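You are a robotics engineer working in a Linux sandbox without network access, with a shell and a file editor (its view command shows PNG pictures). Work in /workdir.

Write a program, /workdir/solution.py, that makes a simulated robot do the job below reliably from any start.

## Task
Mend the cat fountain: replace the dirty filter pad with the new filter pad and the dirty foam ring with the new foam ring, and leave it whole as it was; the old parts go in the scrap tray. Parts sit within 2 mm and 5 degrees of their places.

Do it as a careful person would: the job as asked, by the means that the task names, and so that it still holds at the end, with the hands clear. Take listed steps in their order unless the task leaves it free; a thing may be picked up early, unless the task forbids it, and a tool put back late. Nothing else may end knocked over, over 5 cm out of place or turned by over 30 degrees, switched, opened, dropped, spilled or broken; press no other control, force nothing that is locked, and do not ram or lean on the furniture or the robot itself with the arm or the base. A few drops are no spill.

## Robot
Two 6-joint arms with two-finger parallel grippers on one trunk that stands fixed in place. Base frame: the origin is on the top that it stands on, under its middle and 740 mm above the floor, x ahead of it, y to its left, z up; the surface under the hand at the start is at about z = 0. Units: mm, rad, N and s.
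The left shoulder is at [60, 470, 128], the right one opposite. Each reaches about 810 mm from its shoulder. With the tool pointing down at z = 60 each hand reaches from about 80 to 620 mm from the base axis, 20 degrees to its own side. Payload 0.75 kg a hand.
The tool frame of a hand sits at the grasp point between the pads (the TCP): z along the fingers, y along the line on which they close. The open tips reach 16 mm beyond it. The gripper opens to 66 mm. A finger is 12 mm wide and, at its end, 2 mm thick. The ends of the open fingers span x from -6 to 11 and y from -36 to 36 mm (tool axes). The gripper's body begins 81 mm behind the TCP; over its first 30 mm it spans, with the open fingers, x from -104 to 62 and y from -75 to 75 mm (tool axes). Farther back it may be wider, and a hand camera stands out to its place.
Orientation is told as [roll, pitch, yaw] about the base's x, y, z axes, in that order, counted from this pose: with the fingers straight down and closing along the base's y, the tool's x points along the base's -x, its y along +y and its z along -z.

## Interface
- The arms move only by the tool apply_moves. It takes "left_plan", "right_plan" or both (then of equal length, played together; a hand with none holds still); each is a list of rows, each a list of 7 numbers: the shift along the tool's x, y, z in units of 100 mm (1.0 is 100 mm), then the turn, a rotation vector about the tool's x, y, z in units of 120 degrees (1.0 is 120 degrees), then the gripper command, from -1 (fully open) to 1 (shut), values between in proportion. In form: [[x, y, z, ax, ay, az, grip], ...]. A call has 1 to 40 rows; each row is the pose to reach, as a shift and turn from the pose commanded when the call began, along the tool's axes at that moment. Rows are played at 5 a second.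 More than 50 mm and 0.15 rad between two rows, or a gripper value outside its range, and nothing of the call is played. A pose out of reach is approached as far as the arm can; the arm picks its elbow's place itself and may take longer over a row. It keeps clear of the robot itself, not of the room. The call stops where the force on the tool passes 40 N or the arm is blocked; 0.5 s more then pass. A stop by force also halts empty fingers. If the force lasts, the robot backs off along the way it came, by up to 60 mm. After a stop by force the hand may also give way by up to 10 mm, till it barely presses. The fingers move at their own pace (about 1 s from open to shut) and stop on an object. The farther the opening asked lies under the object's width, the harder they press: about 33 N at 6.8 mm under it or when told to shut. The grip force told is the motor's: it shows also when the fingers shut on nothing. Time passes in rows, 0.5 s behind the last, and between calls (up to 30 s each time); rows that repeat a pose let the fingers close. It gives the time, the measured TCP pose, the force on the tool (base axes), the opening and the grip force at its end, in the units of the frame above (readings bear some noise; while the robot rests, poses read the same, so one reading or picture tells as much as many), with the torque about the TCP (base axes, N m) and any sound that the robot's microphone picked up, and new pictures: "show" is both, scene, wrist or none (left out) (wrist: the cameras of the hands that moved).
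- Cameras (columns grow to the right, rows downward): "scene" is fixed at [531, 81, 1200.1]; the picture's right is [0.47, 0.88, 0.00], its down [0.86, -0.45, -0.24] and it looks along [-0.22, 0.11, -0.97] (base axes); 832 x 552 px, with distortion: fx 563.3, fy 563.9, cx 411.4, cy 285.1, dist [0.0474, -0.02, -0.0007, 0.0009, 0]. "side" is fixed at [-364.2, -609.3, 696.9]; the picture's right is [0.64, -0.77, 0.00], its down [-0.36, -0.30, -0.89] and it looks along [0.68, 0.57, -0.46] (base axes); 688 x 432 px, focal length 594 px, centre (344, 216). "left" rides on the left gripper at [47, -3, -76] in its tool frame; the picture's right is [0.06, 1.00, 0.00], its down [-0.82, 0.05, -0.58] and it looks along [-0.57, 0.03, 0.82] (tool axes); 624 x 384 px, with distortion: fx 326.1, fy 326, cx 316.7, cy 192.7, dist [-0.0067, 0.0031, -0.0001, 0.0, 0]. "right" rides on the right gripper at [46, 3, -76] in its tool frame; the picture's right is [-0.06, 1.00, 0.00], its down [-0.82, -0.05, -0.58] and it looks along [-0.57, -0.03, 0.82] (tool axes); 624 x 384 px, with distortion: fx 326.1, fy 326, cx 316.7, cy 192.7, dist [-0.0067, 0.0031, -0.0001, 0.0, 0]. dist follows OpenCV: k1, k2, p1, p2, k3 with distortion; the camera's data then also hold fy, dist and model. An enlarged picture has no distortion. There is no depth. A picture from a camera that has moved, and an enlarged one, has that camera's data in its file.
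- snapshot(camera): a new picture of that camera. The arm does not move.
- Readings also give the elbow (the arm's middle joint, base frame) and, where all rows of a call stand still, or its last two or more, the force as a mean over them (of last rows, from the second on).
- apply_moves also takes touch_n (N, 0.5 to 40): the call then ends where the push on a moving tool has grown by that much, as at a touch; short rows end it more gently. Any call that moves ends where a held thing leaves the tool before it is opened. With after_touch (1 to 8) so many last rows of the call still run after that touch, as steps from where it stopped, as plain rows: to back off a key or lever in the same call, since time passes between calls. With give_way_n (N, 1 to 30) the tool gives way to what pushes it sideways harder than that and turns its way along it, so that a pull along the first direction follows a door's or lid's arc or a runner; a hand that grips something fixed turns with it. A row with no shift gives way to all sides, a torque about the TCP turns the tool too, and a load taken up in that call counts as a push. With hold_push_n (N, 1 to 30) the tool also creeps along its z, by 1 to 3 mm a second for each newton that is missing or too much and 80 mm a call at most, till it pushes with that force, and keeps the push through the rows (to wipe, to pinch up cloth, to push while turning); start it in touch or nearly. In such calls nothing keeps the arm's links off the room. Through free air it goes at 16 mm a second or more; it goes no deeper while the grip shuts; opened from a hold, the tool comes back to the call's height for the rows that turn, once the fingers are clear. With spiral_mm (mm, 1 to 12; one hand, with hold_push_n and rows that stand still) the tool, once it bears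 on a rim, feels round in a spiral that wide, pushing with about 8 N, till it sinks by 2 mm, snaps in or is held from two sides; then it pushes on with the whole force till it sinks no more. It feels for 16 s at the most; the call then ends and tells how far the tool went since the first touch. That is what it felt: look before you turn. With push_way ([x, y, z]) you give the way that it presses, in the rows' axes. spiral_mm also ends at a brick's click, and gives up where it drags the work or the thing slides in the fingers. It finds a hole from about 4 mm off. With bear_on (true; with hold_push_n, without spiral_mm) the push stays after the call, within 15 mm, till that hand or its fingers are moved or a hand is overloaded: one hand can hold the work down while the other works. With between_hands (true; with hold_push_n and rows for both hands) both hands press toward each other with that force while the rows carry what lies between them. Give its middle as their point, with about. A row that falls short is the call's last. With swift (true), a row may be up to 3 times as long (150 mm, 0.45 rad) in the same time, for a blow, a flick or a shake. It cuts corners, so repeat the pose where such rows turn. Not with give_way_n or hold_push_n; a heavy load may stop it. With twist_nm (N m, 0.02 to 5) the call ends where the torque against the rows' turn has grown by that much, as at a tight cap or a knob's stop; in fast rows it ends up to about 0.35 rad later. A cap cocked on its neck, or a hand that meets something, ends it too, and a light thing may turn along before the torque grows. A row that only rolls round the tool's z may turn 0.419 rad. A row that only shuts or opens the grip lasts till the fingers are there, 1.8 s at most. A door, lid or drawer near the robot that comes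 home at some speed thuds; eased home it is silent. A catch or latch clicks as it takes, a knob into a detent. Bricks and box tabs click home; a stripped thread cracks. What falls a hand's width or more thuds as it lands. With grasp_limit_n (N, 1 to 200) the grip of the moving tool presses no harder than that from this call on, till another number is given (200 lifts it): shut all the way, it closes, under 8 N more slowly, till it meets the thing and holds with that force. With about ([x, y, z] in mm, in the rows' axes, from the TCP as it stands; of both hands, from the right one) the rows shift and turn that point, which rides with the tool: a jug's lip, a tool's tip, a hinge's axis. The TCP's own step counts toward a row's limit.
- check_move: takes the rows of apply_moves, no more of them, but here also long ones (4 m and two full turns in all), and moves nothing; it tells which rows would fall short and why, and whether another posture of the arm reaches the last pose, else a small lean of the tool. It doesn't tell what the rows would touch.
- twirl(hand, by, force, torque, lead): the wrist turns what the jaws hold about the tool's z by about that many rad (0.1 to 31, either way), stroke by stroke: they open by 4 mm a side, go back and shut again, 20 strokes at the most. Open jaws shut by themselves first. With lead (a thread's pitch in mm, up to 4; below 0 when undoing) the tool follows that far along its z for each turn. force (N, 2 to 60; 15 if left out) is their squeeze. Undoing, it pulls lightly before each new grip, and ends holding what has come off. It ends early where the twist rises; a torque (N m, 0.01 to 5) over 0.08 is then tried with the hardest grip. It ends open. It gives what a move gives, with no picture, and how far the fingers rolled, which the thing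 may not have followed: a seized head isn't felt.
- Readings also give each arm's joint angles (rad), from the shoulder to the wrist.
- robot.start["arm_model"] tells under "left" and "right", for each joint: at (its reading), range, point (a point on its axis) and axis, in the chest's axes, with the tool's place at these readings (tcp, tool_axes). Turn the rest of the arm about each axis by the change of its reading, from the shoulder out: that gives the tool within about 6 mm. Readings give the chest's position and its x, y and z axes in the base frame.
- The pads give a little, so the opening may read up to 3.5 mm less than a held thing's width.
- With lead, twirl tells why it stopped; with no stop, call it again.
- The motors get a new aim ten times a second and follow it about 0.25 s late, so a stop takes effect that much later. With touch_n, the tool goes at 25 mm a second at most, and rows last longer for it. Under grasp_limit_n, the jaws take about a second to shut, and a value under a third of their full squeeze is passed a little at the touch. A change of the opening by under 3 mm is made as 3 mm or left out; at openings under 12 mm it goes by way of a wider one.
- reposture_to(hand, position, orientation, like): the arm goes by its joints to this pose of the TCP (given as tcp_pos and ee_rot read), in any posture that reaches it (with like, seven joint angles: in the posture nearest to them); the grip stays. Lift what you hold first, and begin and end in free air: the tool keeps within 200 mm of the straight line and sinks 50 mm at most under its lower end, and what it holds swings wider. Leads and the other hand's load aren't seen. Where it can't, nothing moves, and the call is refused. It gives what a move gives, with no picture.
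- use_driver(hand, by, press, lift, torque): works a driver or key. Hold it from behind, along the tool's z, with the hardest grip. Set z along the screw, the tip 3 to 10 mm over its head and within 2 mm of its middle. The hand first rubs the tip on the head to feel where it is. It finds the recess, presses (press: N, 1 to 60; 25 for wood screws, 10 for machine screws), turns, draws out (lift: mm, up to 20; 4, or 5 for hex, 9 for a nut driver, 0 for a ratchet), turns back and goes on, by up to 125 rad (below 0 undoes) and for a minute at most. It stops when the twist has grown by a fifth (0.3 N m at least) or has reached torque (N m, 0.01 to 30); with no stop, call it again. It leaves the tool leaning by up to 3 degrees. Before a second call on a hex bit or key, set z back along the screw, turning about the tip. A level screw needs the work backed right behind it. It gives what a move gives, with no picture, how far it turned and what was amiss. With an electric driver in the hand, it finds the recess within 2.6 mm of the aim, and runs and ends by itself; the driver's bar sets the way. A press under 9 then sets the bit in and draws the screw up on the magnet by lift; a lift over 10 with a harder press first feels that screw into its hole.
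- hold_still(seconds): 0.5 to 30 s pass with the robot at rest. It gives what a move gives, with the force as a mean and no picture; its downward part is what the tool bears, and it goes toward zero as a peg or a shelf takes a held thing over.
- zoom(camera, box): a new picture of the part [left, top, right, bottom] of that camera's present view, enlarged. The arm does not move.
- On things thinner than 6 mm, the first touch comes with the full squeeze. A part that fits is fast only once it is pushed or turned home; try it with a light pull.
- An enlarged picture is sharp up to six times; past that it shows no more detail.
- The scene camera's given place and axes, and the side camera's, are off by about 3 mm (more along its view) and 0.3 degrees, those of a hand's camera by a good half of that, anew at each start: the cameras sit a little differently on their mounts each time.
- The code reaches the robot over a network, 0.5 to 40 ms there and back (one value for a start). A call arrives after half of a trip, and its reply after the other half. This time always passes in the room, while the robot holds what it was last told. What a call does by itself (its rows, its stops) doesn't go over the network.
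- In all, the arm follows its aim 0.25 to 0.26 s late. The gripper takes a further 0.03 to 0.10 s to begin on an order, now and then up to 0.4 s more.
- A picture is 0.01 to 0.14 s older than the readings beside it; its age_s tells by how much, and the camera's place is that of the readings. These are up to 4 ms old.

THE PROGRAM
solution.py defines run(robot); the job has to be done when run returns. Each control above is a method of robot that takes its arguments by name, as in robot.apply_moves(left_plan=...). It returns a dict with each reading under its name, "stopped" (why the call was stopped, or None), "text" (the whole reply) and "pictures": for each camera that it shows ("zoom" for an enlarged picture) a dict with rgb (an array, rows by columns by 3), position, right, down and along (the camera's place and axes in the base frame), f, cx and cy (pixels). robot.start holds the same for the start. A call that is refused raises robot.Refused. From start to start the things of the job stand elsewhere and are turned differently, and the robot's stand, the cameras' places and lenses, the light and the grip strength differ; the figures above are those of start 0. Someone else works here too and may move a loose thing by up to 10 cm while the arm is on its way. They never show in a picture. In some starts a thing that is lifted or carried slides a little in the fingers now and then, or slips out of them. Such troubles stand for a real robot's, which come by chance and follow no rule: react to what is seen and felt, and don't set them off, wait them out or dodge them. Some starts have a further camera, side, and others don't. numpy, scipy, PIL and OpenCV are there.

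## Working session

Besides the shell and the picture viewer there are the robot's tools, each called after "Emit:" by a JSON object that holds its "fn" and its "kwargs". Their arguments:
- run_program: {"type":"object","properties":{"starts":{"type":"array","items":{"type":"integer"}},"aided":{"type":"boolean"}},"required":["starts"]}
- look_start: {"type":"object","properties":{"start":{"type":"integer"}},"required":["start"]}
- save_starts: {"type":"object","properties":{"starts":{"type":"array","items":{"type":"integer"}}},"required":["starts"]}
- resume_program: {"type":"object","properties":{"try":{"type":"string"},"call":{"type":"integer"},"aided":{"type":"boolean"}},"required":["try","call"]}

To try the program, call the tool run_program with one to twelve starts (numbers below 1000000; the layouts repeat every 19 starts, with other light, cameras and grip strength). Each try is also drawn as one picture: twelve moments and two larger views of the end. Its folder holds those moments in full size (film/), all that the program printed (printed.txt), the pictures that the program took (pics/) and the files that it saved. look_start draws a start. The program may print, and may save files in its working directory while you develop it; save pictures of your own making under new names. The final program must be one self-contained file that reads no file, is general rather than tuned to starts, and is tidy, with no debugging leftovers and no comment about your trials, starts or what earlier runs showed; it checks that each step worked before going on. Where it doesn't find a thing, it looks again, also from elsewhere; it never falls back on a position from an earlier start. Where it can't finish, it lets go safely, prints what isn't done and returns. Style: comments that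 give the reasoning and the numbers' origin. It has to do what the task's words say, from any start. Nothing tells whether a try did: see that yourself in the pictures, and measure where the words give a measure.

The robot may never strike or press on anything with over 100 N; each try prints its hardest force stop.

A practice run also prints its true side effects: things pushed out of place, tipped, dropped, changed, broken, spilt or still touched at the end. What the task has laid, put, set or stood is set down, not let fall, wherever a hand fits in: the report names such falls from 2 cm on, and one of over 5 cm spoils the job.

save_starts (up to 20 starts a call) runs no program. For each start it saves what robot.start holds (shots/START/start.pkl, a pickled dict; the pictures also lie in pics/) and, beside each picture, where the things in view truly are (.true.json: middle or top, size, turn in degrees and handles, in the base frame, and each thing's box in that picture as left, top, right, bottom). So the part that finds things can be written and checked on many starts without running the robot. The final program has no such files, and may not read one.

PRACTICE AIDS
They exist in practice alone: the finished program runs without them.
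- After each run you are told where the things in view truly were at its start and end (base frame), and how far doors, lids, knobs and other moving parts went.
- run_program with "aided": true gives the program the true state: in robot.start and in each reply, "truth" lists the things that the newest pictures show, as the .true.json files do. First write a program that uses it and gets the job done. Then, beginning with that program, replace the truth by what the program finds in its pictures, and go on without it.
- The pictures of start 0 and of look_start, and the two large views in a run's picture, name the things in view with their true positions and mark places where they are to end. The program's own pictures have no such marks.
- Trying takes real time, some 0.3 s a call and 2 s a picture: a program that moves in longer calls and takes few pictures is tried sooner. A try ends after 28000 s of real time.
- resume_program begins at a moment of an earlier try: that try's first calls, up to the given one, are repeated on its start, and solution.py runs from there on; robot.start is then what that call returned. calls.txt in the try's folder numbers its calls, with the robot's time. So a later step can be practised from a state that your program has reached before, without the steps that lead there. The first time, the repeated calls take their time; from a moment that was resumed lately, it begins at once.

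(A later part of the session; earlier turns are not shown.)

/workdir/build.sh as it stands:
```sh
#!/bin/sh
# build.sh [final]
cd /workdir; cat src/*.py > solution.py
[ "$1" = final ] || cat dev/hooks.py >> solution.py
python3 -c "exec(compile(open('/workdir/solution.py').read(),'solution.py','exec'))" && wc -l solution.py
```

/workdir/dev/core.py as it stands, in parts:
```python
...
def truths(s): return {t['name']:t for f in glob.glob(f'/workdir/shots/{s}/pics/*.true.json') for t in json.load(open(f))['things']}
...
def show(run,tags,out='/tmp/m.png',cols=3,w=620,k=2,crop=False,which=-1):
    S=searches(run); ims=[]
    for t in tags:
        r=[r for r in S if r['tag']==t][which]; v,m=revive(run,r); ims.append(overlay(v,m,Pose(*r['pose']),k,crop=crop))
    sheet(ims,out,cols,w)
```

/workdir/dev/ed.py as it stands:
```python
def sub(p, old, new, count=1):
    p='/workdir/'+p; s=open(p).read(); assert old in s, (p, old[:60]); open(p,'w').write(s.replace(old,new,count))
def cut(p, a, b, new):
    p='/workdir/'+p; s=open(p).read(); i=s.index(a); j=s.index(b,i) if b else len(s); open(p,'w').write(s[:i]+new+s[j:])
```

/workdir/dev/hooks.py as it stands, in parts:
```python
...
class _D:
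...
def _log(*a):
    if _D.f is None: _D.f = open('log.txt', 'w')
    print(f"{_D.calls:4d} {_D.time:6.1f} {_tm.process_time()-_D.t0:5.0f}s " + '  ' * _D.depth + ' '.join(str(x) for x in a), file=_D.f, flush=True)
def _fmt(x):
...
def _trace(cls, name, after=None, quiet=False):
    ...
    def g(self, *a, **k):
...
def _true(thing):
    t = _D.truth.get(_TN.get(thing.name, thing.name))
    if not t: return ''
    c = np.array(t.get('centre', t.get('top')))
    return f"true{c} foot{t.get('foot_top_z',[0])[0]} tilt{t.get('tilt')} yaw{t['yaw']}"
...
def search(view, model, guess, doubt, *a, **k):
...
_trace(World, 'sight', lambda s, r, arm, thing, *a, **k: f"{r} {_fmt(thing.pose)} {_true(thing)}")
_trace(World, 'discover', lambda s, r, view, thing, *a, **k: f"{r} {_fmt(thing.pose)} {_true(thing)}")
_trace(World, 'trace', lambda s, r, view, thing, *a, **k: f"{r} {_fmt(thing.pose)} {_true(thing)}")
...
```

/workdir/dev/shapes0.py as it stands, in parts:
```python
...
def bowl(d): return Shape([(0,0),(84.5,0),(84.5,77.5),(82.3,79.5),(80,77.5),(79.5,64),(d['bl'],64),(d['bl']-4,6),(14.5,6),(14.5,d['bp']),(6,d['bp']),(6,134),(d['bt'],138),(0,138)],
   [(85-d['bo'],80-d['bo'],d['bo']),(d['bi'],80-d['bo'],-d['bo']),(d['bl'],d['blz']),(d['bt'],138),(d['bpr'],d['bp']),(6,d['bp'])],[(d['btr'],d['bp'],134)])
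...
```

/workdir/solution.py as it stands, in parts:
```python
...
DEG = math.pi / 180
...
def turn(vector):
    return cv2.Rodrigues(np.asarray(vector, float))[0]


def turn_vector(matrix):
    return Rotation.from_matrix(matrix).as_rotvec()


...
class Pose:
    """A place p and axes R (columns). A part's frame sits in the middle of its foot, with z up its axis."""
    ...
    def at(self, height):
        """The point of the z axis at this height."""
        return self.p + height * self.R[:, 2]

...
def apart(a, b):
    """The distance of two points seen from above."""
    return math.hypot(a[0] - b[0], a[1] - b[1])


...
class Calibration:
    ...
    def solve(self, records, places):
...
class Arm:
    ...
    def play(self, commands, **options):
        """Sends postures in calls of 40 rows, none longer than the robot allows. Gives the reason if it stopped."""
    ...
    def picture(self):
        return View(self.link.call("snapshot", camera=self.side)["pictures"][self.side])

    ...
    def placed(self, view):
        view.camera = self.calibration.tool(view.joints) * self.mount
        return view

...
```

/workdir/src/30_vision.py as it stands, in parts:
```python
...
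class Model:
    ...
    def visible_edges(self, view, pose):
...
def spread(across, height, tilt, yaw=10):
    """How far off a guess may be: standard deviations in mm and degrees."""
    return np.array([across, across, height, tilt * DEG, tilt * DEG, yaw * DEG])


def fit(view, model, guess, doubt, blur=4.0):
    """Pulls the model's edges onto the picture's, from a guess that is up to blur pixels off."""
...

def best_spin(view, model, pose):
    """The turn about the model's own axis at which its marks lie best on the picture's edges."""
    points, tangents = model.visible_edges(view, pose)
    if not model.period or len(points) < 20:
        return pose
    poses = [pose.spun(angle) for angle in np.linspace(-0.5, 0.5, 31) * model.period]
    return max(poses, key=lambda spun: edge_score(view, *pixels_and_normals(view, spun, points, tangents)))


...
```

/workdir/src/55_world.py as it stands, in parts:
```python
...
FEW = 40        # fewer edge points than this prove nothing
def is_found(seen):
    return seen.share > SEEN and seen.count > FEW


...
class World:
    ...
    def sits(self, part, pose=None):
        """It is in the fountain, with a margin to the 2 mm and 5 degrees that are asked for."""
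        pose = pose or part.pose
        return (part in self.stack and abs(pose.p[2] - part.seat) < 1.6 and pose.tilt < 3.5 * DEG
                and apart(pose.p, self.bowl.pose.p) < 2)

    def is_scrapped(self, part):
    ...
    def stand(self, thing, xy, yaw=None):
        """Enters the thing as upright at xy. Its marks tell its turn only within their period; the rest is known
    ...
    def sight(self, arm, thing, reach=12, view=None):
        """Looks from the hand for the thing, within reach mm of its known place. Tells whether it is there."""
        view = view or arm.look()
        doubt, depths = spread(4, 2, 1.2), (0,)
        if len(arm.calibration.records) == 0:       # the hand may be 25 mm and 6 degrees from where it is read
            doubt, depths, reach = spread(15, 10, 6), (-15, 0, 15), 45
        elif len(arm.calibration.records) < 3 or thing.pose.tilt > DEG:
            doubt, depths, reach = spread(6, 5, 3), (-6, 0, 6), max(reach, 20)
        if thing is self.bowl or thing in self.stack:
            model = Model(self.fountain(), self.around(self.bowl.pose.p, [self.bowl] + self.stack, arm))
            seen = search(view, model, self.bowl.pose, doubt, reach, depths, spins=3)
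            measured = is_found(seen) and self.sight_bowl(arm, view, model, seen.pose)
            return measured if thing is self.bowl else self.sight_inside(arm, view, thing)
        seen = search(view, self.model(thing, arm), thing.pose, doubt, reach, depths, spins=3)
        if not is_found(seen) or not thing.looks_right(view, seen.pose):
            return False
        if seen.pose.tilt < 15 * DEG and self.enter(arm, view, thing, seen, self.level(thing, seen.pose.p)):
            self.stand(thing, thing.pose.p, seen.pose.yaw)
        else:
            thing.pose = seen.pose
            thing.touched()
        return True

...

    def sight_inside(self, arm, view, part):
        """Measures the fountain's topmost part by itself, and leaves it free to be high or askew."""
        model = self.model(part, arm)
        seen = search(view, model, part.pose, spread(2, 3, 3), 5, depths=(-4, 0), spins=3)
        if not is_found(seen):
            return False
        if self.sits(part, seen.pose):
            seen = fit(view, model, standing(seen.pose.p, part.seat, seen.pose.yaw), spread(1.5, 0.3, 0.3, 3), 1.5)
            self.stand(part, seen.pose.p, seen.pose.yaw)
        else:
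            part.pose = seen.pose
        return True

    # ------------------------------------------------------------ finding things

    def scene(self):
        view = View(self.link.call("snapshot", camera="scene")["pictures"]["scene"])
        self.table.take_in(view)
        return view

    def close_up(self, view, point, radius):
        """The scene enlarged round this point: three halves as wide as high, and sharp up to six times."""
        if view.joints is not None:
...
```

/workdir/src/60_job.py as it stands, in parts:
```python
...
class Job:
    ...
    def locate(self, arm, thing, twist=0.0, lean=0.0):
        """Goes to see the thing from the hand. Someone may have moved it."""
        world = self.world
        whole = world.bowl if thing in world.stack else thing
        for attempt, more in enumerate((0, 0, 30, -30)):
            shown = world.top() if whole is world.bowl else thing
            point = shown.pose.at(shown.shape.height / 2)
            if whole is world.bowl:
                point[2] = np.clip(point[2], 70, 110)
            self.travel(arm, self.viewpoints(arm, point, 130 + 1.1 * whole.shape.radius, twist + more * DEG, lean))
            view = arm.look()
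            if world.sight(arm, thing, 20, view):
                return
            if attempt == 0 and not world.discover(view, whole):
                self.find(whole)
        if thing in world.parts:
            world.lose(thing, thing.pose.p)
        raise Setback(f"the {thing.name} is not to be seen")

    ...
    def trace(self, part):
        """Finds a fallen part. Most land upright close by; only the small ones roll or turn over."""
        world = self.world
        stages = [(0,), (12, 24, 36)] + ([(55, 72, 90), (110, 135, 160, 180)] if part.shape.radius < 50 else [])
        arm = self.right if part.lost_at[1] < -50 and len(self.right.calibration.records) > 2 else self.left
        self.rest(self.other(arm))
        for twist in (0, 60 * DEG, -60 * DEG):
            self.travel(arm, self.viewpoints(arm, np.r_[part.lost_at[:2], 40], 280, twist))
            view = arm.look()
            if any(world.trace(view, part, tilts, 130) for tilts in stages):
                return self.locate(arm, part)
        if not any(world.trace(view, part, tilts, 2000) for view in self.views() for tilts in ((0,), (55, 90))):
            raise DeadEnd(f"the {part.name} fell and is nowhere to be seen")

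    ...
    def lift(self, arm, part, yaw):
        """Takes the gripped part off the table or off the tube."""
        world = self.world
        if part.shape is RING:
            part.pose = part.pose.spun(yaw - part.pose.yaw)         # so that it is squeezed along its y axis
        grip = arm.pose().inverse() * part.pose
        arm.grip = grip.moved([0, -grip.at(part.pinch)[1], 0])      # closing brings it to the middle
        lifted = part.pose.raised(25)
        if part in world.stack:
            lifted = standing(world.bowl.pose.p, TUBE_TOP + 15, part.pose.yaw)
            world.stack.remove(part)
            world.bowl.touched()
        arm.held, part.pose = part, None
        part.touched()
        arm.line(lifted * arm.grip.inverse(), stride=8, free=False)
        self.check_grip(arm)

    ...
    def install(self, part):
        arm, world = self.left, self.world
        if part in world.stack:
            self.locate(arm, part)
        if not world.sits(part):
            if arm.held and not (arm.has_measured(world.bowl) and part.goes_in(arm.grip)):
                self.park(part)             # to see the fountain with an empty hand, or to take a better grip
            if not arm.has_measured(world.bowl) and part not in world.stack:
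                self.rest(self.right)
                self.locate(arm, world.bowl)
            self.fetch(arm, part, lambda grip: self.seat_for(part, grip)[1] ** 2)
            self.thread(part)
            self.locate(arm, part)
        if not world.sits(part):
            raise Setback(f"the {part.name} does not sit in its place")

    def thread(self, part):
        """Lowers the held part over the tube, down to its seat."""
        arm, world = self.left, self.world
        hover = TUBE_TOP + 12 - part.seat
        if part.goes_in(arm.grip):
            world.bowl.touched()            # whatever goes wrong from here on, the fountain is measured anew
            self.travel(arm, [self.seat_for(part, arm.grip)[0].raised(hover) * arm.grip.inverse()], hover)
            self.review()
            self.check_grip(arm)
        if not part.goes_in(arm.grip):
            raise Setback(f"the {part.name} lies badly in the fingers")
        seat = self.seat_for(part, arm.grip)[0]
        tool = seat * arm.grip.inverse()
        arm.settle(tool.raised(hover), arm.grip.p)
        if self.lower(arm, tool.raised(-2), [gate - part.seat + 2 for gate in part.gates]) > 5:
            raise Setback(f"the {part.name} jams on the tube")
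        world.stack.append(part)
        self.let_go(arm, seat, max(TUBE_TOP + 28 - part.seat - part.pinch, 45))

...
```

```bash
cd /workdir && cat > /tmp/e1.py <<'EOF'
exec(open('/workdir/dev/ed.py').read())
W='src/55_world.py'; J='src/60_job.py'; V='src/30_vision.py'
sub(W,'''        """It is in the fountain, with a margin to the 2 mm and 5 degrees that are asked for."""
        pose = pose or part.pose
        return (part in self.stack and abs(pose.p[2] - part.seat) < 1.6 and pose.tilt < 3.5 * DEG
                and apart(pose.p, self.bowl.pose.p) < 2)
''','''        """It is on the tube and down at its seat, with a margin to the 2 mm that are asked for. The tube and the
        seat then leave it less than 2 mm and 4 degrees of play."""
        pose = pose or part.pose
        return (part in self.stack and abs(pose.p[2] - part.seat) < 1.6 and pose.tilt < 8 * DEG
                and apart(pose.at(part.pinch), self.bowl.pose.p) < 4)
''')
sub(W,'''            return measured if thing is self.bowl else self.sight_inside(arm, view, thing)
''','''            if thing is self.bowl or len(self.model(thing, arm).visible_edges(view, thing.pose)[0]) < 2 * FEW:
                return measured             # from some places the hand sees the bowl, but not down into it
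            return self.sight_inside(arm, view, thing)
''')
cut(W,'    def sight_inside(self','    # ------------------------------------------------------------ finding things','''    def sight_inside(self, arm, view, part):
        """Measures the fountain's topmost part by itself."""
        doubt = spread(1.5, 0.3, 0.3) if self.sits(part) else spread(3, 3, 3)
        seen = search(view, self.model(part, arm), part.pose, doubt, 4, spins=3)
        if is_found(seen):
            self.place_inside(part, seen.pose)
        return is_found(seen)

    def place_inside(self, part, pose):
        if self.sits(part, pose):
            self.stand(part, pose.at(part.pinch), pose.yaw)
        else:
            part.pose = pose

    def gauge(self, arm, part, views):
        """How high does the part really sit? One picture tells that only to 3 mm, several from different sides to
        under 1."""
        model, doubt = self.model(part), spread(3, 4, 4)
        sightings = [fit(arm.placed(view), model, part.pose, doubt, 2.5) for view in views]
        self.place_inside(part, fused([seen for seen in sightings if is_found(seen)], part.pose, doubt))

''')
sub(V,'''def best_spin(view''','''def fused(sightings, guess, doubt):
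    """The pose that agrees best with all these sightings of it."""
    weight, pull = np.diag(1 / doubt ** 2), np.zeros(6)
    for seen in sightings:
        weight = weight + seen.weight
        pull = pull + seen.weight @ np.r_[seen.pose.p - guess.p, turn_vector(seen.pose.R @ guess.R.T)]
    step = np.linalg.solve(weight, pull)
    return Pose(guess.p + step[:3], turn(step[3:]) @ guess.R)


def best_spin(view''')
sub(J,'''"""Goes to see the thing from the hand. Someone may have moved it."""''','''"""Goes to see the thing from the hand, and gives that picture. Someone may have moved it."""''')
sub(J,'''            if world.sight(arm, thing, 20, view):
                return
''','''            if world.sight(arm, thing, 20, view):
                return view
''')
sub(J,'''                return self.locate(arm, part)
''','''                self.locate(arm, part)
                return
''')
sub(J,'''        if part in world.stack:
            self.locate(arm, part)
        if not world.sits(part):''','''        if part in world.stack:
            self.inspect(part)
        if not world.sits(part):''')
sub(J,'''            self.thread(part)
            self.locate(arm, part)
''','''            self.thread(part)
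            self.inspect(part)
''')
sub(J,'''    def thread(self, part):''','''    def inspect(self, part):
        views = [self.locate(self.left, part, twist * DEG) for twist in (55, -55)]
        self.world.gauge(self.left, part, views)

    def thread(self, part):''')
sub('dev/hooks.py','''_trace(World, 'discover',''','''_fused = fused
def fused(s, g, d):
    r = _fused(s, g, d); _log('GAUGE', [_fmt(x) for x in s], _fmt(r), 'dz', round(r.p[2] - g.p[2], 2)); return r
_trace(World, 'gauge', lambda s, r, arm, thing, *a, **k: f"{_fmt(thing.pose)} {_true(thing)}")
_trace(World, 'discover',''')
EOF
python3 /tmp/e1.py && ./build.sh && python3 -c "import ast;ast.parse(open('solution.py').read())"
```

```text
1920 solution.py
```

Emit:
{"fn": "run_program", "kwargs": {"starts": [2,3,4,6,7,9], "aided": true}}

```text
start 2: the program ran to its end; ended at 892 s after 608 calls; force stops 0; side effects: none; picture: runs/018_start2/film.png
truly, at the start (base frame, mm): cat fountain bowl middle [187.0, 117.0, 69.0], turned -122.0 degrees; foam ring middle [359.0, 326.0, 13.0], turned -87.0 degrees; filter pad middle [286.0, 514.0, 11.0], turned -10.0 degrees; steel dome middle [187.0, 117.0, 98.0], turned -122.0 degrees; flower spout middle [187.0, 117.0, 139.0], turned -122.0 degrees; scrap tray top [440.0, -120.0, 4.0], turned -90.0 degrees; leaflet middle [589.0, 256.0, 133.0], turned -92.0 degrees
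truly, at the end (base frame, mm): cat fountain bowl middle [187.0, 117.0, 69.0], turned -122.0 degrees; foam ring middle [188.0, 117.0, 30.0], turned -143.0 degrees; filter pad middle [189.0, 117.0, 78.0], turned -61.0 degrees; steel dome middle [187.0, 116.0, 98.0], turned -125.0 degrees; flower spout middle [188.0, 116.0, 139.0], turned -122.0 degrees; dirty filter pad middle [441.0, -159.0, 15.0], turned -169.0 degrees; dirty foam ring middle [439.0, -50.0, 17.0], turned -106.0 degrees; scrap tray top [440.0, -120.0, 4.0], turned -90.0 degrees
The fountain is mended.
calls 608 time 892 cpu 49

start 3: the program ran to its end; ended at 794 s after 576 calls; force stops 0; side effects: none; picture: runs/018_start3/film.png
truly, at the start (base frame, mm): cat fountain bowl middle [329.0, 155.0, 69.0], turned -123.0 degrees; foam ring middle [228.0, 360.0, 13.0], turned -32.0 degrees; filter pad middle [340.0, 510.0, 11.0], turned 77.0 degrees; steel dome middle [329.0, 155.0, 98.0], turned -123.0 degrees; flower spout middle [329.0, 155.0, 139.0], turned -123.0 degrees; scrap tray top [440.0, -120.0, 4.0], turned -90.0 degrees; leaflet middle [604.0, 230.0, 133.0], turned -90.0 degrees
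truly, at the end (base frame, mm): cat fountain bowl middle [329.0, 155.0, 69.0], turned -123.0 degrees; foam ring middle [329.0, 156.0, 30.0], turned 28.0 degrees; filter pad middle [327.0, 154.0, 78.0], turned -3.0 degrees; steel dome middle [330.0, 155.0, 98.0], turned -116.0 degrees; flower spout middle [330.0, 155.0, 139.0], turned -123.0 degrees; dirty filter pad middle [441.0, -160.0, 15.0], turned 170.0 degrees; dirty foam ring middle [443.0, -53.0, 17.0], turned -128.0 degrees; scrap tray top [440.0, -120.0, 4.0], turned -90.0 degrees
The fountain is mended.
calls 576 time 793 cpu 38

start 4: the program ran to its end; ended at 829 s after 565 calls; force stops 0; side effects: none; picture: runs/018_start4/film.png
truly, at the start (base frame, mm): cat fountain bowl middle [168.0, 213.0, 69.0], turned -168.0 degrees; foam ring middle [321.0, 214.0, 13.0], turned 96.0 degrees; filter pad middle [283.0, 446.0, 11.0], turned -91.0 degrees; steel dome middle [168.0, 213.0, 98.0], turned -168.0 degrees; flower spout middle [168.0, 213.0, 139.0], turned -168.0 degrees; scrap tray top [390.0, -120.0, 4.0], turned -90.0 degrees; leaflet middle [554.0, 230.0, 133.0], turned -90.0 degrees
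truly, at the end (base frame, mm): cat fountain bowl middle [168.0, 214.0, 69.0], turned -168.0 degrees; foam ring middle [168.0, 214.0, 30.0], turned 160.0 degrees; filter pad middle [170.0, 213.0, 78.0], turned -168.0 degrees; steel dome middle [169.0, 214.0, 98.0], turned -169.0 degrees; flower spout middle [169.0, 214.0, 139.0], turned -168.0 degrees; dirty filter pad middle [391.0, -160.0, 15.0], turned 147.0 degrees; dirty foam ring middle [388.0, -54.0, 17.0], turned -161.0 degrees; scrap tray top [390.0, -120.0, 4.0], turned -90.0 degrees
The fountain is mended.
calls 565 time 829 cpu 40

start 6: the program ran to its end; ended at 806 s after 578 calls; force stops 0; side effects: none; picture: runs/018_start6/film.png
truly, at the start (base frame, mm): cat fountain bowl middle [228.0, 254.0, 69.0], turned -104.0 degrees; foam ring middle [393.0, 370.0, 13.0], turned 172.0 degrees; filter pad middle [403.0, 569.0, 11.0], turned 24.0 degrees; steel dome middle [228.0, 254.0, 98.0], turned -104.0 degrees; flower spout middle [228.0, 254.0, 139.0], turned -104.0 degrees; scrap tray top [440.0, -120.0, 4.0], turned -90.0 degrees; leaflet middle [604.0, 230.0, 133.0], turned -90.0 degrees
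truly, at the end (base frame, mm): cat fountain bowl middle [228.0, 254.0, 69.0], turned -104.0 degrees; foam ring middle [228.0, 254.0, 30.0], turned 158.0 degrees; filter pad middle [230.0, 253.0, 78.0], turned -45.0 degrees; steel dome middle [229.0, 254.0, 98.0], turned -105.0 degrees; flower spout middle [229.0, 254.0, 139.0], turned -104.0 degrees; dirty filter pad middle [440.0, -160.0, 15.0], turned -168.0 degrees; dirty foam ring middle [438.0, -50.0, 17.0], turned -106.0 degrees; scrap tray top [440.0, -120.0, 4.0], turned -90.0 degrees
The fountain is mended.
calls 578 time 806 cpu 36

start 7: the program ran to its end; ended at 820 s after 555 calls; force stops 0; side effects: none; picture: runs/018_start7/film.png
truly, at the start (base frame, mm): cat fountain bowl middle [319.0, 123.0, 69.0], turned -95.0 degrees; foam ring middle [400.0, 486.0, 13.0], turned 118.0 degrees; filter pad middle [224.0, 337.0, 11.0], turned -122.0 degrees; steel dome middle [319.0, 123.0, 98.0], turned -95.0 degrees; flower spout middle [319.0, 123.0, 139.0], turned -95.0 degrees; scrap tray top [440.0, -120.0, 4.0], turned -90.0 degrees; scrap tray middle [440.0, -120.0, 15.0], turned -90.0 degrees; leaflet middle [583.0, 256.0, 133.0], turned -95.0 degrees
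truly, at the end (base frame, mm): cat fountain bowl middle [319.0, 123.0, 69.0], turned -95.0 degrees; foam ring middle [320.0, 123.0, 30.0], turned 56.0 degrees; filter pad middle [319.0, 122.0, 78.0], turned -156.0 degrees; steel dome middle [320.0, 123.0, 98.0], turned -95.0 degrees; flower spout middle [320.0, 123.0, 139.0], turned -95.0 degrees; dirty filter pad middle [440.0, -160.0, 15.0], turned -158.0 degrees; dirty foam ring middle [440.0, -54.0, 17.0], turned -96.0 degrees; scrap tray top [440.0, -120.0, 4.0], turned -90.0 degrees
The fountain is mended.
calls 555 time 820 cpu 38

start 9: the program ran to its end; ended at 842 s after 563 calls; force stops 0; side effects: none; picture: runs/018_start9/film.png
truly, at the start (base frame, mm): cat fountain bowl middle [363.0, 114.0, 69.0], turned -86.0 degrees; foam ring middle [202.0, 250.0, 13.0], turned -95.0 degrees; filter pad middle [241.0, 419.0, 11.0], turned 15.0 degrees; steel dome middle [363.0, 114.0, 98.0], turned -86.0 degrees; flower spout middle [363.0, 114.0, 139.0], turned -86.0 degrees; scrap tray top [440.0, -120.0, 4.0], turned -90.0 degrees; leaflet middle [586.0, 248.0, 133.0], turned -87.0 degrees; scrap tray middle [440.0, -120.0, 15.0], turned -90.0 degrees
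truly, at the end (base frame, mm): cat fountain bowl middle [363.0, 114.0, 69.0], turned -86.0 degrees; filter pad middle [364.0, 114.0, 78.0], turned -26.0 degrees; steel dome middle [364.0, 113.0, 98.0], turned -85.0 degrees; flower spout middle [364.0, 114.0, 139.0], turned -86.0 degrees; dirty filter pad middle [441.0, -160.0, 15.0], turned -153.0 degrees; dirty foam ring middle [458.0, -56.0, 17.0], turned -89.0 degrees; scrap tray top [440.0, -120.0, 4.0], turned -90.0 degrees
The fountain is mended.
calls 563 time 841 cpu 38
```

```bash
cd /workdir && dev/ev 018 8 130; for s in 2 3 4 6 7 9; do echo == $s; grep -h "GAUGE" runs/018_start$s/log.txt | sed -E 's/.*GAUGE//; s/  */ /g; s/\[ /[/g; s/ \]/]/g; s/yaw-?[0-9.]+//g; s/\[[0-9.]+ [0-9.]+ ([0-9.]+)\]/\1/g' | cut -c1-200; done
```

```text
== 018_start2 calls 608 time 892 cpu 49
165 TRUTH dirty filter pad [152. -80. 11.] -132.0 -> [154. -80. 11.] -132.0 tilt 0
313 TRUTH foam ring [359. 326. 13.] -87.0 -> [360. 328. 13.] -88.0 tilt 0
313 STOPPED stopped in row 2 (left hand): the held thing left the tool
316 !! check_grip Setback the new foam ring has slipped out
340 STOPPED stopped in row 2 (left hand): the held thing left the tool
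343 !! check_grip Setback the new foam ring has slipped out
368 STOPPED stopped in row 2 (left hand): the held thing left the tool
== 018_start3 calls 576 time 793 cpu 38
300 can_follow REJECT left hand would fall short: row 5 (row 5: the arm would meet the robot's body; short by 22.0 mm and 0.0 rad;
301 can_follow REJECT left hand would fall short: row 6 (row 6: the arm would meet the robot's body; short by 24.0 mm and 0.0 rad;
302 can_follow REJECT left hand would fall short: row 5 (row 5: the arm would meet the robot's body; short by 22.0 mm and 0.0 rad;
303 can_follow REJECT left hand would fall short: row 6 (row 6: the arm would meet the robot's body; short by 24.0 mm and 0.0 rad;
304 can_follow REJECT left hand would fall short: row 5 (row 5: the arm would meet the robot's body; short by 21.0 mm and 0.0 rad;
305 can_follow REJECT left hand would fall short: row 6 (row 6: the arm would meet the robot's body; short by 23.0 mm and 0.0 rad;
306 can_follow REJECT left hand would fall short: row 5 (row 5: the arm would meet the robot's body; short by 21.0 mm and 0.0 rad;
307 can_follow REJECT left hand would fall short: row 6 (row 6: the arm would meet the robot's body; short by 23.0 mm and 0.0 rad;
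== 018_start4 calls 565 time 829 cpu 40
221 TRUTH steel dome [438. 571. 24.] -87.0 -> [487. 553. 24.] -89.0 tilt 0
244 !! review Setback the steel dome has been moved
313 STOPPED stopped in row 1 (left hand): the held thing left the tool
313 !! along Setback the left arm was stopped: stopped in row 1 (left hand): the held thing left the tool
362 TRUTH pump cage [340. 312. 25.] -131.0 -> [340. 314. 25.] -132.0 tilt 0
496 TRUTH leaflet [554. 230. 133.] -90.0 -> [558. 221. 133.] -91.0 tilt 0
== 018_start6 calls 578 time 806 cpu 36
301 STOPPED stopped in row 2 (left hand): the held thing left the tool
380 can_follow REJECT left hand would fall short: row 21, 22, 23, 24, 25 (row 21: joint 6 at its end (1 is at the shoulder); short
381 can_follow REJECT left hand would fall short: row 21, 22, 23, 24, 25 (row 21: joint 6 at its end (1 is at the shoulder); short
382 can_follow REJECT left hand would fall short: row 21, 22, 23, 24, 25 (row 21: joint 6 at its end (1 is at the shoulder); short
383 can_follow REJECT left hand would fall short: row 21, 22, 23, 24, 25 (row 21: joint 6 at its end (1 is at the shoulder); short
384 can_follow REJECT left hand would fall short: row 21, 22, 23, 24, 25 (row 21: joint 6 at its end (1 is at the shoulder); short
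385 can_follow REJECT left hand would fall short: row 21, 22, 23, 24, 25 (row 21: joint 6 at its end (1 is at the shoulder); short
386 can_follow REJECT left hand would fall short: row 21, 22, 23, 24, 25 (row 21: joint 6 at its end (1 is at the shoulder); short
== 018_start7 calls 555 time 820 cpu 38
307 STOPPED stopped in row 2 (left hand): the held thing left the tool
== 018_start9 calls 563 time 841 cpu 38
316 STOPPED stopped in row 2 (left hand): the held thing left the tool
449 TRUTH filter pad [241. 419. 11.] 15.0 -> [241. 417. 11.] 15.0 tilt 0
== 2
 ['[<16.95 tilt0.1 > share0.95 n161]', '[<17.34 tilt1.3 > share0.96 n164]'] <16.63 tilt0.7 > dz -0.37
 ['[<10.67 tilt0.3 > share0.81 n185]', '[<11.06 tilt0.1 > share0.93 n210]'] <11.25 tilt0.1 > dz -0.45
 ['[<64.22 tilt0.2 > share0.96 n609]', '[<63.65 tilt0.3 > share0.96 n628]'] <63.76 tilt0.2 > dz -0.24
 ['[<67.78 tilt0.3 > share0.93 n493]', '[<67.85 tilt0.2 > share0.93 n486]'] <67.32 tilt0.4 > dz -0.18
 ['[<74.17 tilt0.2 > share0.91 n193]', '[<73.84 tilt0.0 > share0.92 n194]'] <73.84 tilt0.1 > dz -0.16
 ['[<122.52 tilt0.1 > share0.90 n123]', '[<121.99 tilt0.2 > share0.96 n130]'] <122.01 tilt0.1 > dz 0.01
== 3
 ['[<17.39 tilt1.6 > share0.96 n164]', '[<16.96 tilt0.8 > share0.86 n146]'] <16.88 tilt1.2 > dz -0.12
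 ['[<11.44 tilt1.6 > share0.84 n190]', '[<11.35 tilt0.3 > share0.90 n205]'] <11.98 tilt0.7 > dz 0.28
 ['[<64.39 tilt0.1 > share0.97 n620]', '[<63.81 tilt0.3 > share0.95 n604]'] <63.81 tilt0.2 > dz -0.19
 ['[<68.45 tilt0.3 > share0.91 n475]', '[<68. tilt0.2 > share0.91 n476]'] <67.72 tilt0.4 > dz 0.22
 ['[<74.71 tilt0.2 > share0.93 n195]', '[<74.32 tilt0.0 > share0.92 n194]'] <74.28 tilt0.1 > dz 0.28
 ['[<122.76 tilt0.2 > share0.91 n123]', '[<122.62 tilt0.4 > share0.97 n132]'] <122.08 tilt0.2 > dz 0.08
== 4
 ['[<17.46 tilt1.8 > share1.00 n169]', '[<16.56 tilt0.7 > share0.94 n159]'] <16.05 tilt1.1 > dz -0.95
 ['[<10.64 tilt0.2 > share0.86 n196]', '[<10.72 tilt0.1 > share0.94 n212]'] <10.81 tilt0.1 > dz -0.89
 ['[<64.31 tilt0.2 > share0.95 n602]', '[<64.07 tilt0.3 > share0.96 n617]'] <63.86 tilt0.2 > dz -0.14
 ['[<67.81 tilt0.2 > share0.95 n506]', '[<67.77 tilt0.3 > share0.94 n510]'] <67.48 tilt0.4 > dz -0.02
 ['[<74.23 tilt0.2 > share0.90 n190]', '[<73.78 tilt0.1 > share0.97 n205]'] <74.04 tilt0.1 > dz 0.04
 ['[<122.67 tilt0.3 > share0.94 n128]', '[<122.33 tilt0.2 > share0.95 n129]'] <121.88 tilt0.2 > dz -0.12
== 6
 ['[<17.33 tilt1.1 > share1.00 n169]', '[<16.78 tilt0.9 > share0.92 n156]'] <16.63 tilt0.9 > dz -0.37
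 ['[<11.18 tilt0.4 > share0.83 n189]', '[<11.68 tilt0.3 > share0.87 n198]'] <11.74 tilt0.2 > dz 0.04
 ['[<64.36 tilt0.3 > share0.93 n603]', '[<64.12 tilt0.2 > share0.96 n613]'] <63.99 tilt0.1 > dz -0.01
 ['[<68.26 tilt0.3 > share0.92 n490]', '[<67.98 tilt0.2 > share0.94 n492]'] <67.45 tilt0.5 > dz -0.05
 ['[<74.34 tilt0.0 > share0.87 n185]', '[<74.31 tilt0.1 > share0.92 n198]'] <74.02 tilt0.0 > dz 0.02
 ['[<122.89 tilt0.1 > share0.87 n118]', '[<122.63 tilt0.4 > share0.97 n132]'] <122.01 tilt0.4 > dz 0.01
== 7
 ['[<16.63 tilt0.3 > share0.95 n158]', '[<17.32 tilt1.6 > share0.93 n158]'] <16.35 tilt0.7 > dz -0.65
 ['[<11.06 tilt0.6 > share0.82 n187]', '[<11.51 tilt0.3 > share0.89 n201]'] <11.26 tilt0.2 > dz -0.44
 ['[<64.34 tilt0.2 > share0.96 n638]', '[<64.43 tilt0.4 > share0.93 n617]'] <63.72 tilt0.2 > dz -0.28
 ['[<68.06 tilt0.4 > share0.90 n478]', '[<68.19 tilt0.1 > share0.90 n477]'] <67.55 tilt0.5 > dz 0.05
 ['[<74.75 tilt0.1 > share0.92 n198]', '[<74.35 tilt0.1 > share0.93 n197]'] <74.03 tilt0.1 > dz 0.03
 ['[<122.86 tilt0.1 > share0.87 n118]', '[<122.58 tilt0.5 > share0.93 n127]'] <122.18 tilt0.2 > dz 0.18
== 9
 ['[<16.78 tilt0.8 > share0.97 n165]', '[<16.49 tilt0.6 > share0.92 n155]'] <16.72 tilt0.7 > dz -0.28
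 ['[<10.62 tilt0.7 > share0.83 n189]', '[<10.89 tilt0.2 > share0.88 n198]'] <11.34 tilt0.2 > dz -0.36
 ['[<64.31 tilt0.2 > share0.97 n627]', '[<63.8 tilt0.2 > share0.97 n618]'] <63.68 tilt0.2 > dz -0.32
 ['[<68.21 tilt0.4 > share0.92 n485]', '[<67.92 tilt0.1 > share0.93 n495]'] <67.47 tilt0.5 > dz -0.03
 ['[<74.63 tilt0.1 > share0.92 n195]', '[<74.37 tilt0.0 > share0.91 n192]'] <74.24 tilt0.1 > dz 0.24
 ['[<122.82 tilt0.2 > share0.93 n126]', '[<122.43 tilt0.3 > share0.96 n131]'] <122.11 tilt0.2 > dz 0.11
```

```bash
cd /workdir && dev/lg 018_start2 303 372 "search|add " | head -90
```

```text
303 set_fingers (73.0,) -> 65.7 gf0.1
305 along <H[364.71 326.64 66.29] lean26.0 yaw-25> off[1.07 0.49 -0.07] [-0.2 -0.01 0.36] F[0.2 -0.9 5.4] w65.7
305 sight left new foam ring
306 = True <[365.86 326.17 0.] tilt0.0 yaw0.0> true[359. 326. 13.] foot0.0 tilt0 yaw-87.0
307 along <H[364.72 326.71 66.29] lean26.0 yaw-25> off[-0.32 -0.5 0.99] [-0.36 -0.11 -0.09] F[8.9 -5.6 -2.9] w65.7
308 along <H[364.72 326.71 66.29] lean26.0 yaw-25> off[0.08 -0.2 -0.49] [-0.04 -0.14 -0.06] F[-5.8 3.7 0.9] w65.7
308 lower left <H[364.72 326.71 31.29] lean26.0 yaw-25>
309 along <H[364.72 326.71 50.8] lean26.0 yaw-25> off[0.43 0.42 0.89] [-0.04 -0.07 -0.15] F[1.1 -0.4 5.3] w65.7
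310 along <H[364.72 326.71 35.8] lean26.0 yaw-25> off[-0.11 -0.16 0.69] [-0.12 -0.04 -0.04] F[1.8 0.9 5.6] w65.7
311 along <H[364.72 326.71 31.8] lean26.0 yaw-25> off[-0.95 -0.09 0.13] [-0.08 -0.06 -0.08] F[1.5 -0.7 6.7] w65.7
312 along <H[364.72 326.71 31.29] lean26.0 yaw-25> off[0.93 0.49 1.52] [-0.22 -0.11 -0.13] F[-8.2 2.1 0.] w65.7
312 = 0.00
313 TRUTH foam ring [359. 326. 13.] -87.0 -> [360. 328. 13.] -88.0 tilt 0
313 STOPPED stopped in row 2 (left hand): the held thing left the tool; the commanded pose is now the measured one
313 set_fingers (48,) -> 48.7 gf0.9
313 lift left new foam ring -0.44
314 along <H[365.34 326.44 57.72] lean26.0 yaw-25> off[1.82 -1.58 4.5] [-0.21 -0.73 -0.2] F[1.8 0. -8.1] w48.0
314 check_grip left
316 set_fingers (73.0,) -> 66.0 gf0.0
316 !! check_grip Setback the new foam ring has slipped out
316 !! lift Setback the new foam ring has slipped out
316 !! pick Setback the new foam ring has slipped out
316 !! fetch Setback the new foam ring has slipped out
316 !! install Setback the new foam ring has slipped out
318 recover
318 rise left
319 along <H[367.89 324.76 78.07] lean26.9 yaw-25> off[1.6 -0.75 5.94] [-0.35 -0.85 0.15] F[2.4 0.1 -6.8] w66.0
319 rise right
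319 trace new foam ring
319 rest right
321 along <H[303.96 357.46 216.42] lean0.0 yaw-25> off[-1.16 2. 4.79] [-0.34 -1.05 0.32] F[-5.5 2.2 -5.] w66.0
322 trace v077 new foam ring (0) 130
322 = True <[366.88 324.45 5.24] tilt0.7 yaw-8.0> true[361. 324. 13.] foot0.0 tilt0 yaw-91.0
322 locate left new foam ring
324 along <H[348.95 335.69 84.06] lean0.0 yaw-25> off[0.34 -1.86 1.29] [-0.18 -0.37 -0.2] F[0.1 -0.1 4.6] w66.0
325 sight left new foam ring 20 v078
325 = True <[368.22 323.72 0.] tilt0.0 yaw-8.0> true[361. 324. 13.] foot0.0 tilt0 yaw-91.0
325 install new foam ring
325 fetch left new foam ring .
325 take_over left new foam ring
325 rest right
325 pick left new foam ring .
325 locate left new foam ring
327 along <H[350.41 334.87 78.82] lean0.0 yaw-25> off[-0.31 -1.26 0.47] [-0.01 -0. -0.17] F[0.7 -1.2 5.] w66.0
328 sight left new foam ring 20 v079
328 = True <[368.3 323.72 0.] tilt0.0 yaw-8.0> true[361. 324. 13.] foot0.0 tilt0 yaw-91.0
329 set_fingers (73.0,) -> 66.0 gf0.1
331 along <H[367.16 324.26 66.29] lean26.0 yaw-25> off[0.79 0.15 0.32] [0.16 0.15 0.01] F[0.7 1.1 5.5] w66.0
331 sight left new foam ring
332 = True <[368.25 323.68 0.] tilt0.0 yaw-8.0> true[361. 324. 13.] foot0.0 tilt0 yaw-91.0
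333 along <H[367.12 324.22 66.29] lean26.0 yaw-25> off[0.75 -0.65 2.16] [-0.35 -0.36 0.05] F[7.5 -4.7 -2.7] w66.0
334 along <H[367.12 324.22 66.29] lean26.0 yaw-25> off[-0.77 0.86 -1.71] [0.03 0.09 0.13] F[0.3 -0.1 4.] w66.0
335 along <H[367.12 324.22 66.29] lean26.0 yaw-25> off[-0.35 0.28 1.76] [0.12 0.05 -0.39] F[1.6 -1.1 -8.] w66.0
336 along <H[367.12 324.22 66.29] lean26.0 yaw-25> off[-1.28 0.87 -2.8] [0.31 0.21 -0.23] F[-0.6 2.2 3.5] w66.0
336 lower left <H[367.12 324.22 31.29] lean26.0 yaw-25>
337 along <H[367.12 324.22 48.48] lean26.0 yaw-25> off[0.19 -1.5 1.38] [-0.18 0.31 0.31] F[1.2 1.3 5.4] w66.0
338 along <H[367.12 324.22 33.48] lean26.0 yaw-25> off[-0.28 -0.31 1.08] [-0.08 0.02 -0.4] F[0.2 0.5 4.7] w66.0
339 along <H[367.12 324.22 31.29] lean26.0 yaw-25> off[-0.6 -0.22 0.7] [-0.08 0.02 -0.12] F[0.9 0.5 5.3] w66.0
339 = 0.00
340 STOPPED stopped in row 2 (left hand): the held thing left the tool; the commanded pose is now the measured one
340 set_fingers (48,) -> 49.0 gf1.6
340 lift left new foam ring -0.44
341 along <H[366.51 324.53 56.59] lean25.9 yaw-26> off[1.34 0.1 0.03] [0.02 -0.07 -0.] F[0.6 -1.3 -7.3] w48.0
341 check_grip left
343 set_fingers (73.0,) -> 66.0 gf0.0
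343 !! check_grip Setback the new foam ring has slipped out
343 !! lift Setback the new foam ring has slipped out
343 !! pick Setback the new foam ring has slipped out
343 !! fetch Setback the new foam ring has slipped out
343 !! install Setback the new foam ring has slipped out
345 recover
345 rise left
346 along <H[368.36 324.72 77.93] lean26.2 yaw-26> off[0.31 -0.09 0.26] [0.08 0.08 0.16] F[0.9 -0.6 -7.6] w66.0
346 rise right
346 trace new foam ring
346 rest right
348 along <H[305.48 356.78 216.42] lean0.0 yaw-25> off[0.5 0.92 1.6] [-0.1 -0.14 0.27] F[-6.3 1.8 -5.1] w66.0
349 trace v082 new foam ring (0) 130
349 = True <[368.4 322.7 -1.05] tilt0.3 yaw2.9> true[360. 323. 13.] foot0.0 tilt0 yaw-91.0
349 locate left new foam ring
351 along <H[350.55 333.91 77.77] lean0.0 yaw-26> off[-1.09 0.18 0.02] [0.09 0.21 -0.32] F[0.5 -0.1 4.8] w66.0
352 sight left new foam ring 20 v083
352 = True <[367.42 322.83 0.] tilt0.0 yaw2.9> true[360. 323. 13.] foot0.0 tilt0 yaw-91.0
352 install new foam ring
352 fetch left new foam ring .
352 take_over left new foam ring
352 rest right
352 pick left new foam ring .
352 locate left new foam ring
354 along <H[349.65 334.05 78.82] lean0.0 yaw-26> off[1.11 0.1 -1.43] [-0.01 -0.25 0.12] F[9.3 -3.1 -0.7] w66.0
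```

```bash
cd /workdir && dev/lg 018_start4 484 500 "search|add " | head -50; dev/lg 018_start4 306 330 "search|add " | head -60
```

```text
484 along <H[492.04 552.66 84.] lean0.0 yaw11> off[1.24 0.53 0.59] [-0.81 -0.29 0.37] F[-6.1 -0.5 -5.] w50.2
485 along <H[492.04 552.66 84.] lean0.0 yaw11> off[-0.46 -0.46 -1.38] [-0.86 -0.06 0.32] F[8. 2.6 -0.3] w50.2
486 along <H[492.04 552.66 84.] lean0.0 yaw11> off[-0.15 -1.62 -0.98] [-0.75 -0.04 0.09] F[-2.8 -0.5 -4.5] w50.2
487 along <H[492.04 552.66 84.] lean0.0 yaw11> off[0.06 -1.54 -0.55] [-0.22 0.06 0.12] F[2.8 1. -2.9] w50.2
487 lower left <H[492.04 552.66 49.] lean0.0 yaw11>
488 along <H[492.04 552.66 68.45] lean0.0 yaw11> off[0.28 0.82 0.5] [-0.1 0.1 -0.31] F[2. 0.1 4.7] w50.2
489 along <H[492.04 552.66 53.45] lean0.0 yaw11> off[0.41 -1.38 -0.32] [-0.12 0.09 -0.48] F[1.8 1.1 3.9] w50.2
490 along <H[492.04 552.66 49.45] lean0.0 yaw11> off[0.01 0.17 0.06] [-0.15 -0.04 -0.09] F[3.4 -0.8 3.8] w50.2
491 along <H[492.04 552.66 49.] lean0.0 yaw11> off[0.21 -0.71 -0.29] [-0.14 -0.04 0.02] F[2.1 -0.1 4.3] w50.2
491 = 0.00
492 set_fingers (0,) -> 27.3 gf15.8
492 lift left steel dome 0.19
493 along <H[491.09 552.49 71.84] lean0.2 yaw11> off[-1.09 -0. -7.56] [-0.33 0.83 -0.39] F[-1.3 -0.6 -9.2] w27.3
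493 check_grip left
494 = grip pinch[-0.7 0.07 -2.05] axis[0.38 -0.13 -57.29] true[485. 553. 41.] foot16.0 tilt1 yaw-89.0
494 thread steel dome
496 TRUTH leaflet [554. 230. 133.] -90.0 -> [558. 221. 133.] -91.0 tilt 0
496 along <H[174.21 207.59 196.93] lean0.4 yaw-70> off[0.94 -0.88 0.87] [0.41 -1.08 0.09] F[4.7 -8.3 0.6] w27.3
496 review
497 check_grip left
498 = grip pinch[-0.54 0.03 -2.01] axis[0.6 -0.36 -57.29] true[170. 213. 175.] foot149.0 tilt1 yaw-168.0
499 along <H[174.33 207.44 196.96] lean0.7 yaw-70> off[0.82 -0.23 0.69] [0.08 -0.8 0.06] F[2.1 -7.6 -0.6] w27.3
500 along <H[174.33 207.44 196.96] lean0.7 yaw-70> off[0.51 0.57 0.1] [0.14 -0.78 0.06] F[3.3 -9.7 1.7] w27.3
306 along <H[327.67 212.1 66.29] lean26.0 yaw-134> off[-1.3 1.44 -0.85] [0.14 0.4 -0.23] F[-2.5 0.7 2.9] w65.9
307 along <H[327.67 212.1 66.29] lean26.0 yaw-134> off[0.17 0.38 -0.62] [-0.14 0.03 0.1] F[-1.1 0.2 -2.8] w65.9
307 lower left <H[327.67 212.1 31.29] lean26.0 yaw-134>
308 along <H[327.67 212.1 50.67] lean26.0 yaw-134> off[1.14 0.31 0.48] [-0.05 -0.1 0.07] F[3.3 -0.8 4.6] w65.9
309 along <H[327.67 212.1 35.67] lean26.0 yaw-134> off[-0. 0.4 0.6] [-0.07 0.01 -0.] F[1.7 -0.1 4.1] w65.9
310 along <H[327.67 212.1 31.67] lean26.0 yaw-134> off[0.16 0.23 1.12] [-0.1 0.02 -0.01] F[2.6 -0.1 5.2] w65.9
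311 along <H[327.67 212.1 31.29] lean26.0 yaw-134> off[-0.04 0.33 1.31] [-0.1 0.02 -0.01] F[1.6 -0.2 5.] w65.9
311 = 0.00
312 set_fingers (48,) -> 48.1 gf1.2
312 lift left new foam ring -2.34
313 STOPPED stopped in row 1 (left hand): the held thing left the tool; the commanded pose is now the measured one
313 !! along Setback the left arm was stopped: stopped in row 1 (left hand): the held thing left the tool; the commanded pose is now the measured one
313 !! lift Setback the left arm was stopped: stopped in row 1 (left hand): the held thing left the tool; the commanded pose is now the measured one
313 !! pick Setback the left arm was stopped: stopped in row 1 (left hand): the held thing left the tool; the commanded pose is now the measured one
313 !! fetch Setback the left arm was stopped: stopped in row 1 (left hand): the held thing left the tool; the commanded pose is now the measured one
313 !! install Setback the left arm was stopped: stopped in row 1 (left hand): the held thing left the tool; the commanded pose is now the measured one
315 recover
315 check_grip left
316 = grip pinch[-0.6 0.04 1.2] axis[-25.08 -0.2 -51.51] true[320. 214. 13.] foot0.0 tilt0 yaw96.0
316 rise left
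317 along <H[326.55 213.15 92.21] lean26.2 yaw-134> off[1.38 -1.34 1.28] [-0.18 -0.28 0.23] F[-0.1 0. -6.7] w47.8
317 rise right
317 install new foam ring
317 fetch left new foam ring .
317 thread new foam ring
319 along <H[172.84 210.98 182.1] lean26.0 yaw-66> off[0.33 -0.65 5.17] [-0.8 -0.65 0.42] F[0.4 1.7 4.] w47.8
319 review
320 check_grip left
321 = grip pinch[-0.58 0.03 1.25] axis[-25.03 -0.29 -51.54] true[168. 212. 168.] foot155.0 tilt1 yaw164.0
322 along <H[172.86 210.99 182.16] lean25.9 yaw-66> off[-0.6 0.44 2.46] [-0.45 -0.59 0.44] F[-1.5 -0.7 4.6] w47.8
323 along <H[172.86 210.99 182.16] lean25.9 yaw-66> off[0.55 -0.1 1.46] [0.22 -0.43 0.97] F[-0.3 7.6 -5.8] w47.8
324 along <H[172.86 210.99 182.16] lean25.9 yaw-66> off[1.1 -0.34 -0.19] [0.01 -0.22 0.87] F[-2.5 -0.9 3.5] w47.8
325 along <H[172.86 210.99 182.16] lean25.9 yaw-66> off[1.82 0.36 0.08] [0.09 -0.21 0.59] F[2.6 -8. 2.] w47.8
325 lower left <H[172.86 210.99 47.16] lean25.9 yaw-66> (123.00,27)
326 along <H[172.86 210.99 172.16] lean25.9 yaw-66> off[0.31 0.03 -0.92] [0.2 0.25 0.29] F[-0.2 1.3 5.2] w47.8
327 along <H[172.86 210.99 168.16] lean25.9 yaw-66> off[1.18 0.51 0.69] [0.23 -0.25 0.37] F[1.5 -0.3 5.9] w47.8
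328 along <H[172.86 210.99 164.16] lean25.9 yaw-66> off[1.34 -0.09 -0.08] [-0.23 -0.06 0.55] F[-1.1 0. 5.5] w47.8
329 along <H[172.86 210.99 149.16] lean25.9 yaw-66> off[0.39 -0.29 -0.59] [-0.24 -0.06 0.55] F[1.5 0.5 6.5] w47.8
330 along <H[172.86 210.99 134.16] lean25.9 yaw-66> off[1.74 0.71 -0.83] [-0.24 -0.04 0.89] F[-1.1 -0.4 6.6] w47.8
```

```bash
cd /workdir && dev/lg 018_start2 314 316 | head; dev/lg 018_start2 341 343 | head -5; dev/lg 018_start2 366 372 | head -20; python3 - <<'EOF'
exec(open('/workdir/dev/core.py').read())
print(truths(4)['leaflet'])
EOF
```

```text
314 along <H[365.34 326.44 57.72] lean26.0 yaw-25> off[1.82 -1.58 4.5] [-0.21 -0.73 -0.2] F[1.8 0. -8.1] w48.0
314 check_grip left
315 search v076 [<[374.16 326.51 36.14] tilt2.3 yaw-25.6> share0.48 n77] d [6.06 2.05 6.63]
315 search v076 [<[367.15 324.4 24.93] tilt7.7 yaw-25.4> share0.49 n75] d [2.12 -1.5 -4.87]
315 search v076 [<[369.48 322.4 23.15] tilt7.0 yaw-24.9> share0.47 n80] d [-1.71 -0.63 -6.55]
315 search v076 [<[359.13 325.65 30.67] tilt18.8 yaw-25.3> share0.46 n65] d [-2.15 -2.01 -0.14]
315 search v076 [<[372.21 319.61 22.48] tilt19.2 yaw-25.5> share0.46 n83] d [-2.75 -1.65 -8.12]
315 search v076 [<[353.44 333.98 27.27] tilt29.4 yaw-25.1> share0.46 n64] d [-3.63 4.35 -5.68]
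315 search v076 [<[378.4 319.74 32.18] tilt31.4 yaw-25.5> share0.48 n73] d [-0.81 0.47 -0.43]
315 search v076 [<[359.4 333.8 41.34] tilt45.2 yaw-25.0> share0.57 n42] d [6.86 2.05 4.43]
341 along <H[366.51 324.53 56.59] lean25.9 yaw-26> off[1.34 0.1 0.03] [0.02 -0.07 -0.] F[0.6 -1.3 -7.3] w48.0
341 check_grip left
342 search v081 [<[376.14 319.96 28.91] tilt0.5 yaw-25.6> share0.43 n62] d [6.51 -3.83 3.88]
342 search v081 [<[366.36 323.45 23.38] tilt9.2 yaw-25.2> share0.47 n70] d [-0.34 -1.76 -1.77]
342 search v081 [<[376.75 318.33 31.46] tilt9.5 yaw-25.2> share0.43 n69] d [4.21 -4.06 6.11]
366 along <H[366.27 323.45 32.76] lean26.0 yaw-26> off[-1.03 -0.27 -0.77] [0.17 0.16 -0.21] F[0.3 -1.3 5.8] w66.0
367 along <H[366.27 323.45 31.29] lean26.0 yaw-26> off[-0.84 -0.37 -0.98] [0.17 0.29 -0.07] F[0.5 0.3 4.1] w66.0
367 = 0.00
368 STOPPED stopped in row 2 (left hand): the held thing left the tool; the commanded pose is now the measured one
368 set_fingers (48,) -> 48.7 gf1.1
368 lift left new foam ring -0.45
369 along <H[365.81 323.66 54.91] lean25.7 yaw-26> off[0.68 -0.15 0.53] [0.18 -0.22 0.15] F[1.5 1.2 -8.6] w47.1
369 check_grip left
370 search v086 [<[368.71 322.67 25.53] tilt0.2 yaw-25.5> share0.84 n130] d [0.51 -0.19 -0.]
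370 = grip pinch[-1.55 0.12 -0.79] axis[-24.74 0.31 -51.68] true[361. 323. 39.] foot26.0 tilt0 yaw-92.0
370 thread new foam ring
372 along <H[193.5 118.42 179.91] lean25.6 yaw-69> off[-0.8 1.15 -3.88] [0.65 -0.69 0.46] F[1.3 -0.3 4.6] w47.1
372 review
{'name': 'leaflet', 'centre': [554.0, 230.0, 133.0], 'size': [420.0, 193.0, 265.0], 'yaw': -90.0, 'tilt': 0, 'foot_top_z': [0.0, 265.0], 'box': [-1, 126, 339, 387]}
```

```bash
cd /workdir && python3 - <<'EOF'
exec(open('/workdir/dev/core.py').read())
show('018_start2',['v076','v081','v086'],'/tmp/m.png',cols=3,w=620,k=2,which=0)
EOF
```

```text
(no output)
```

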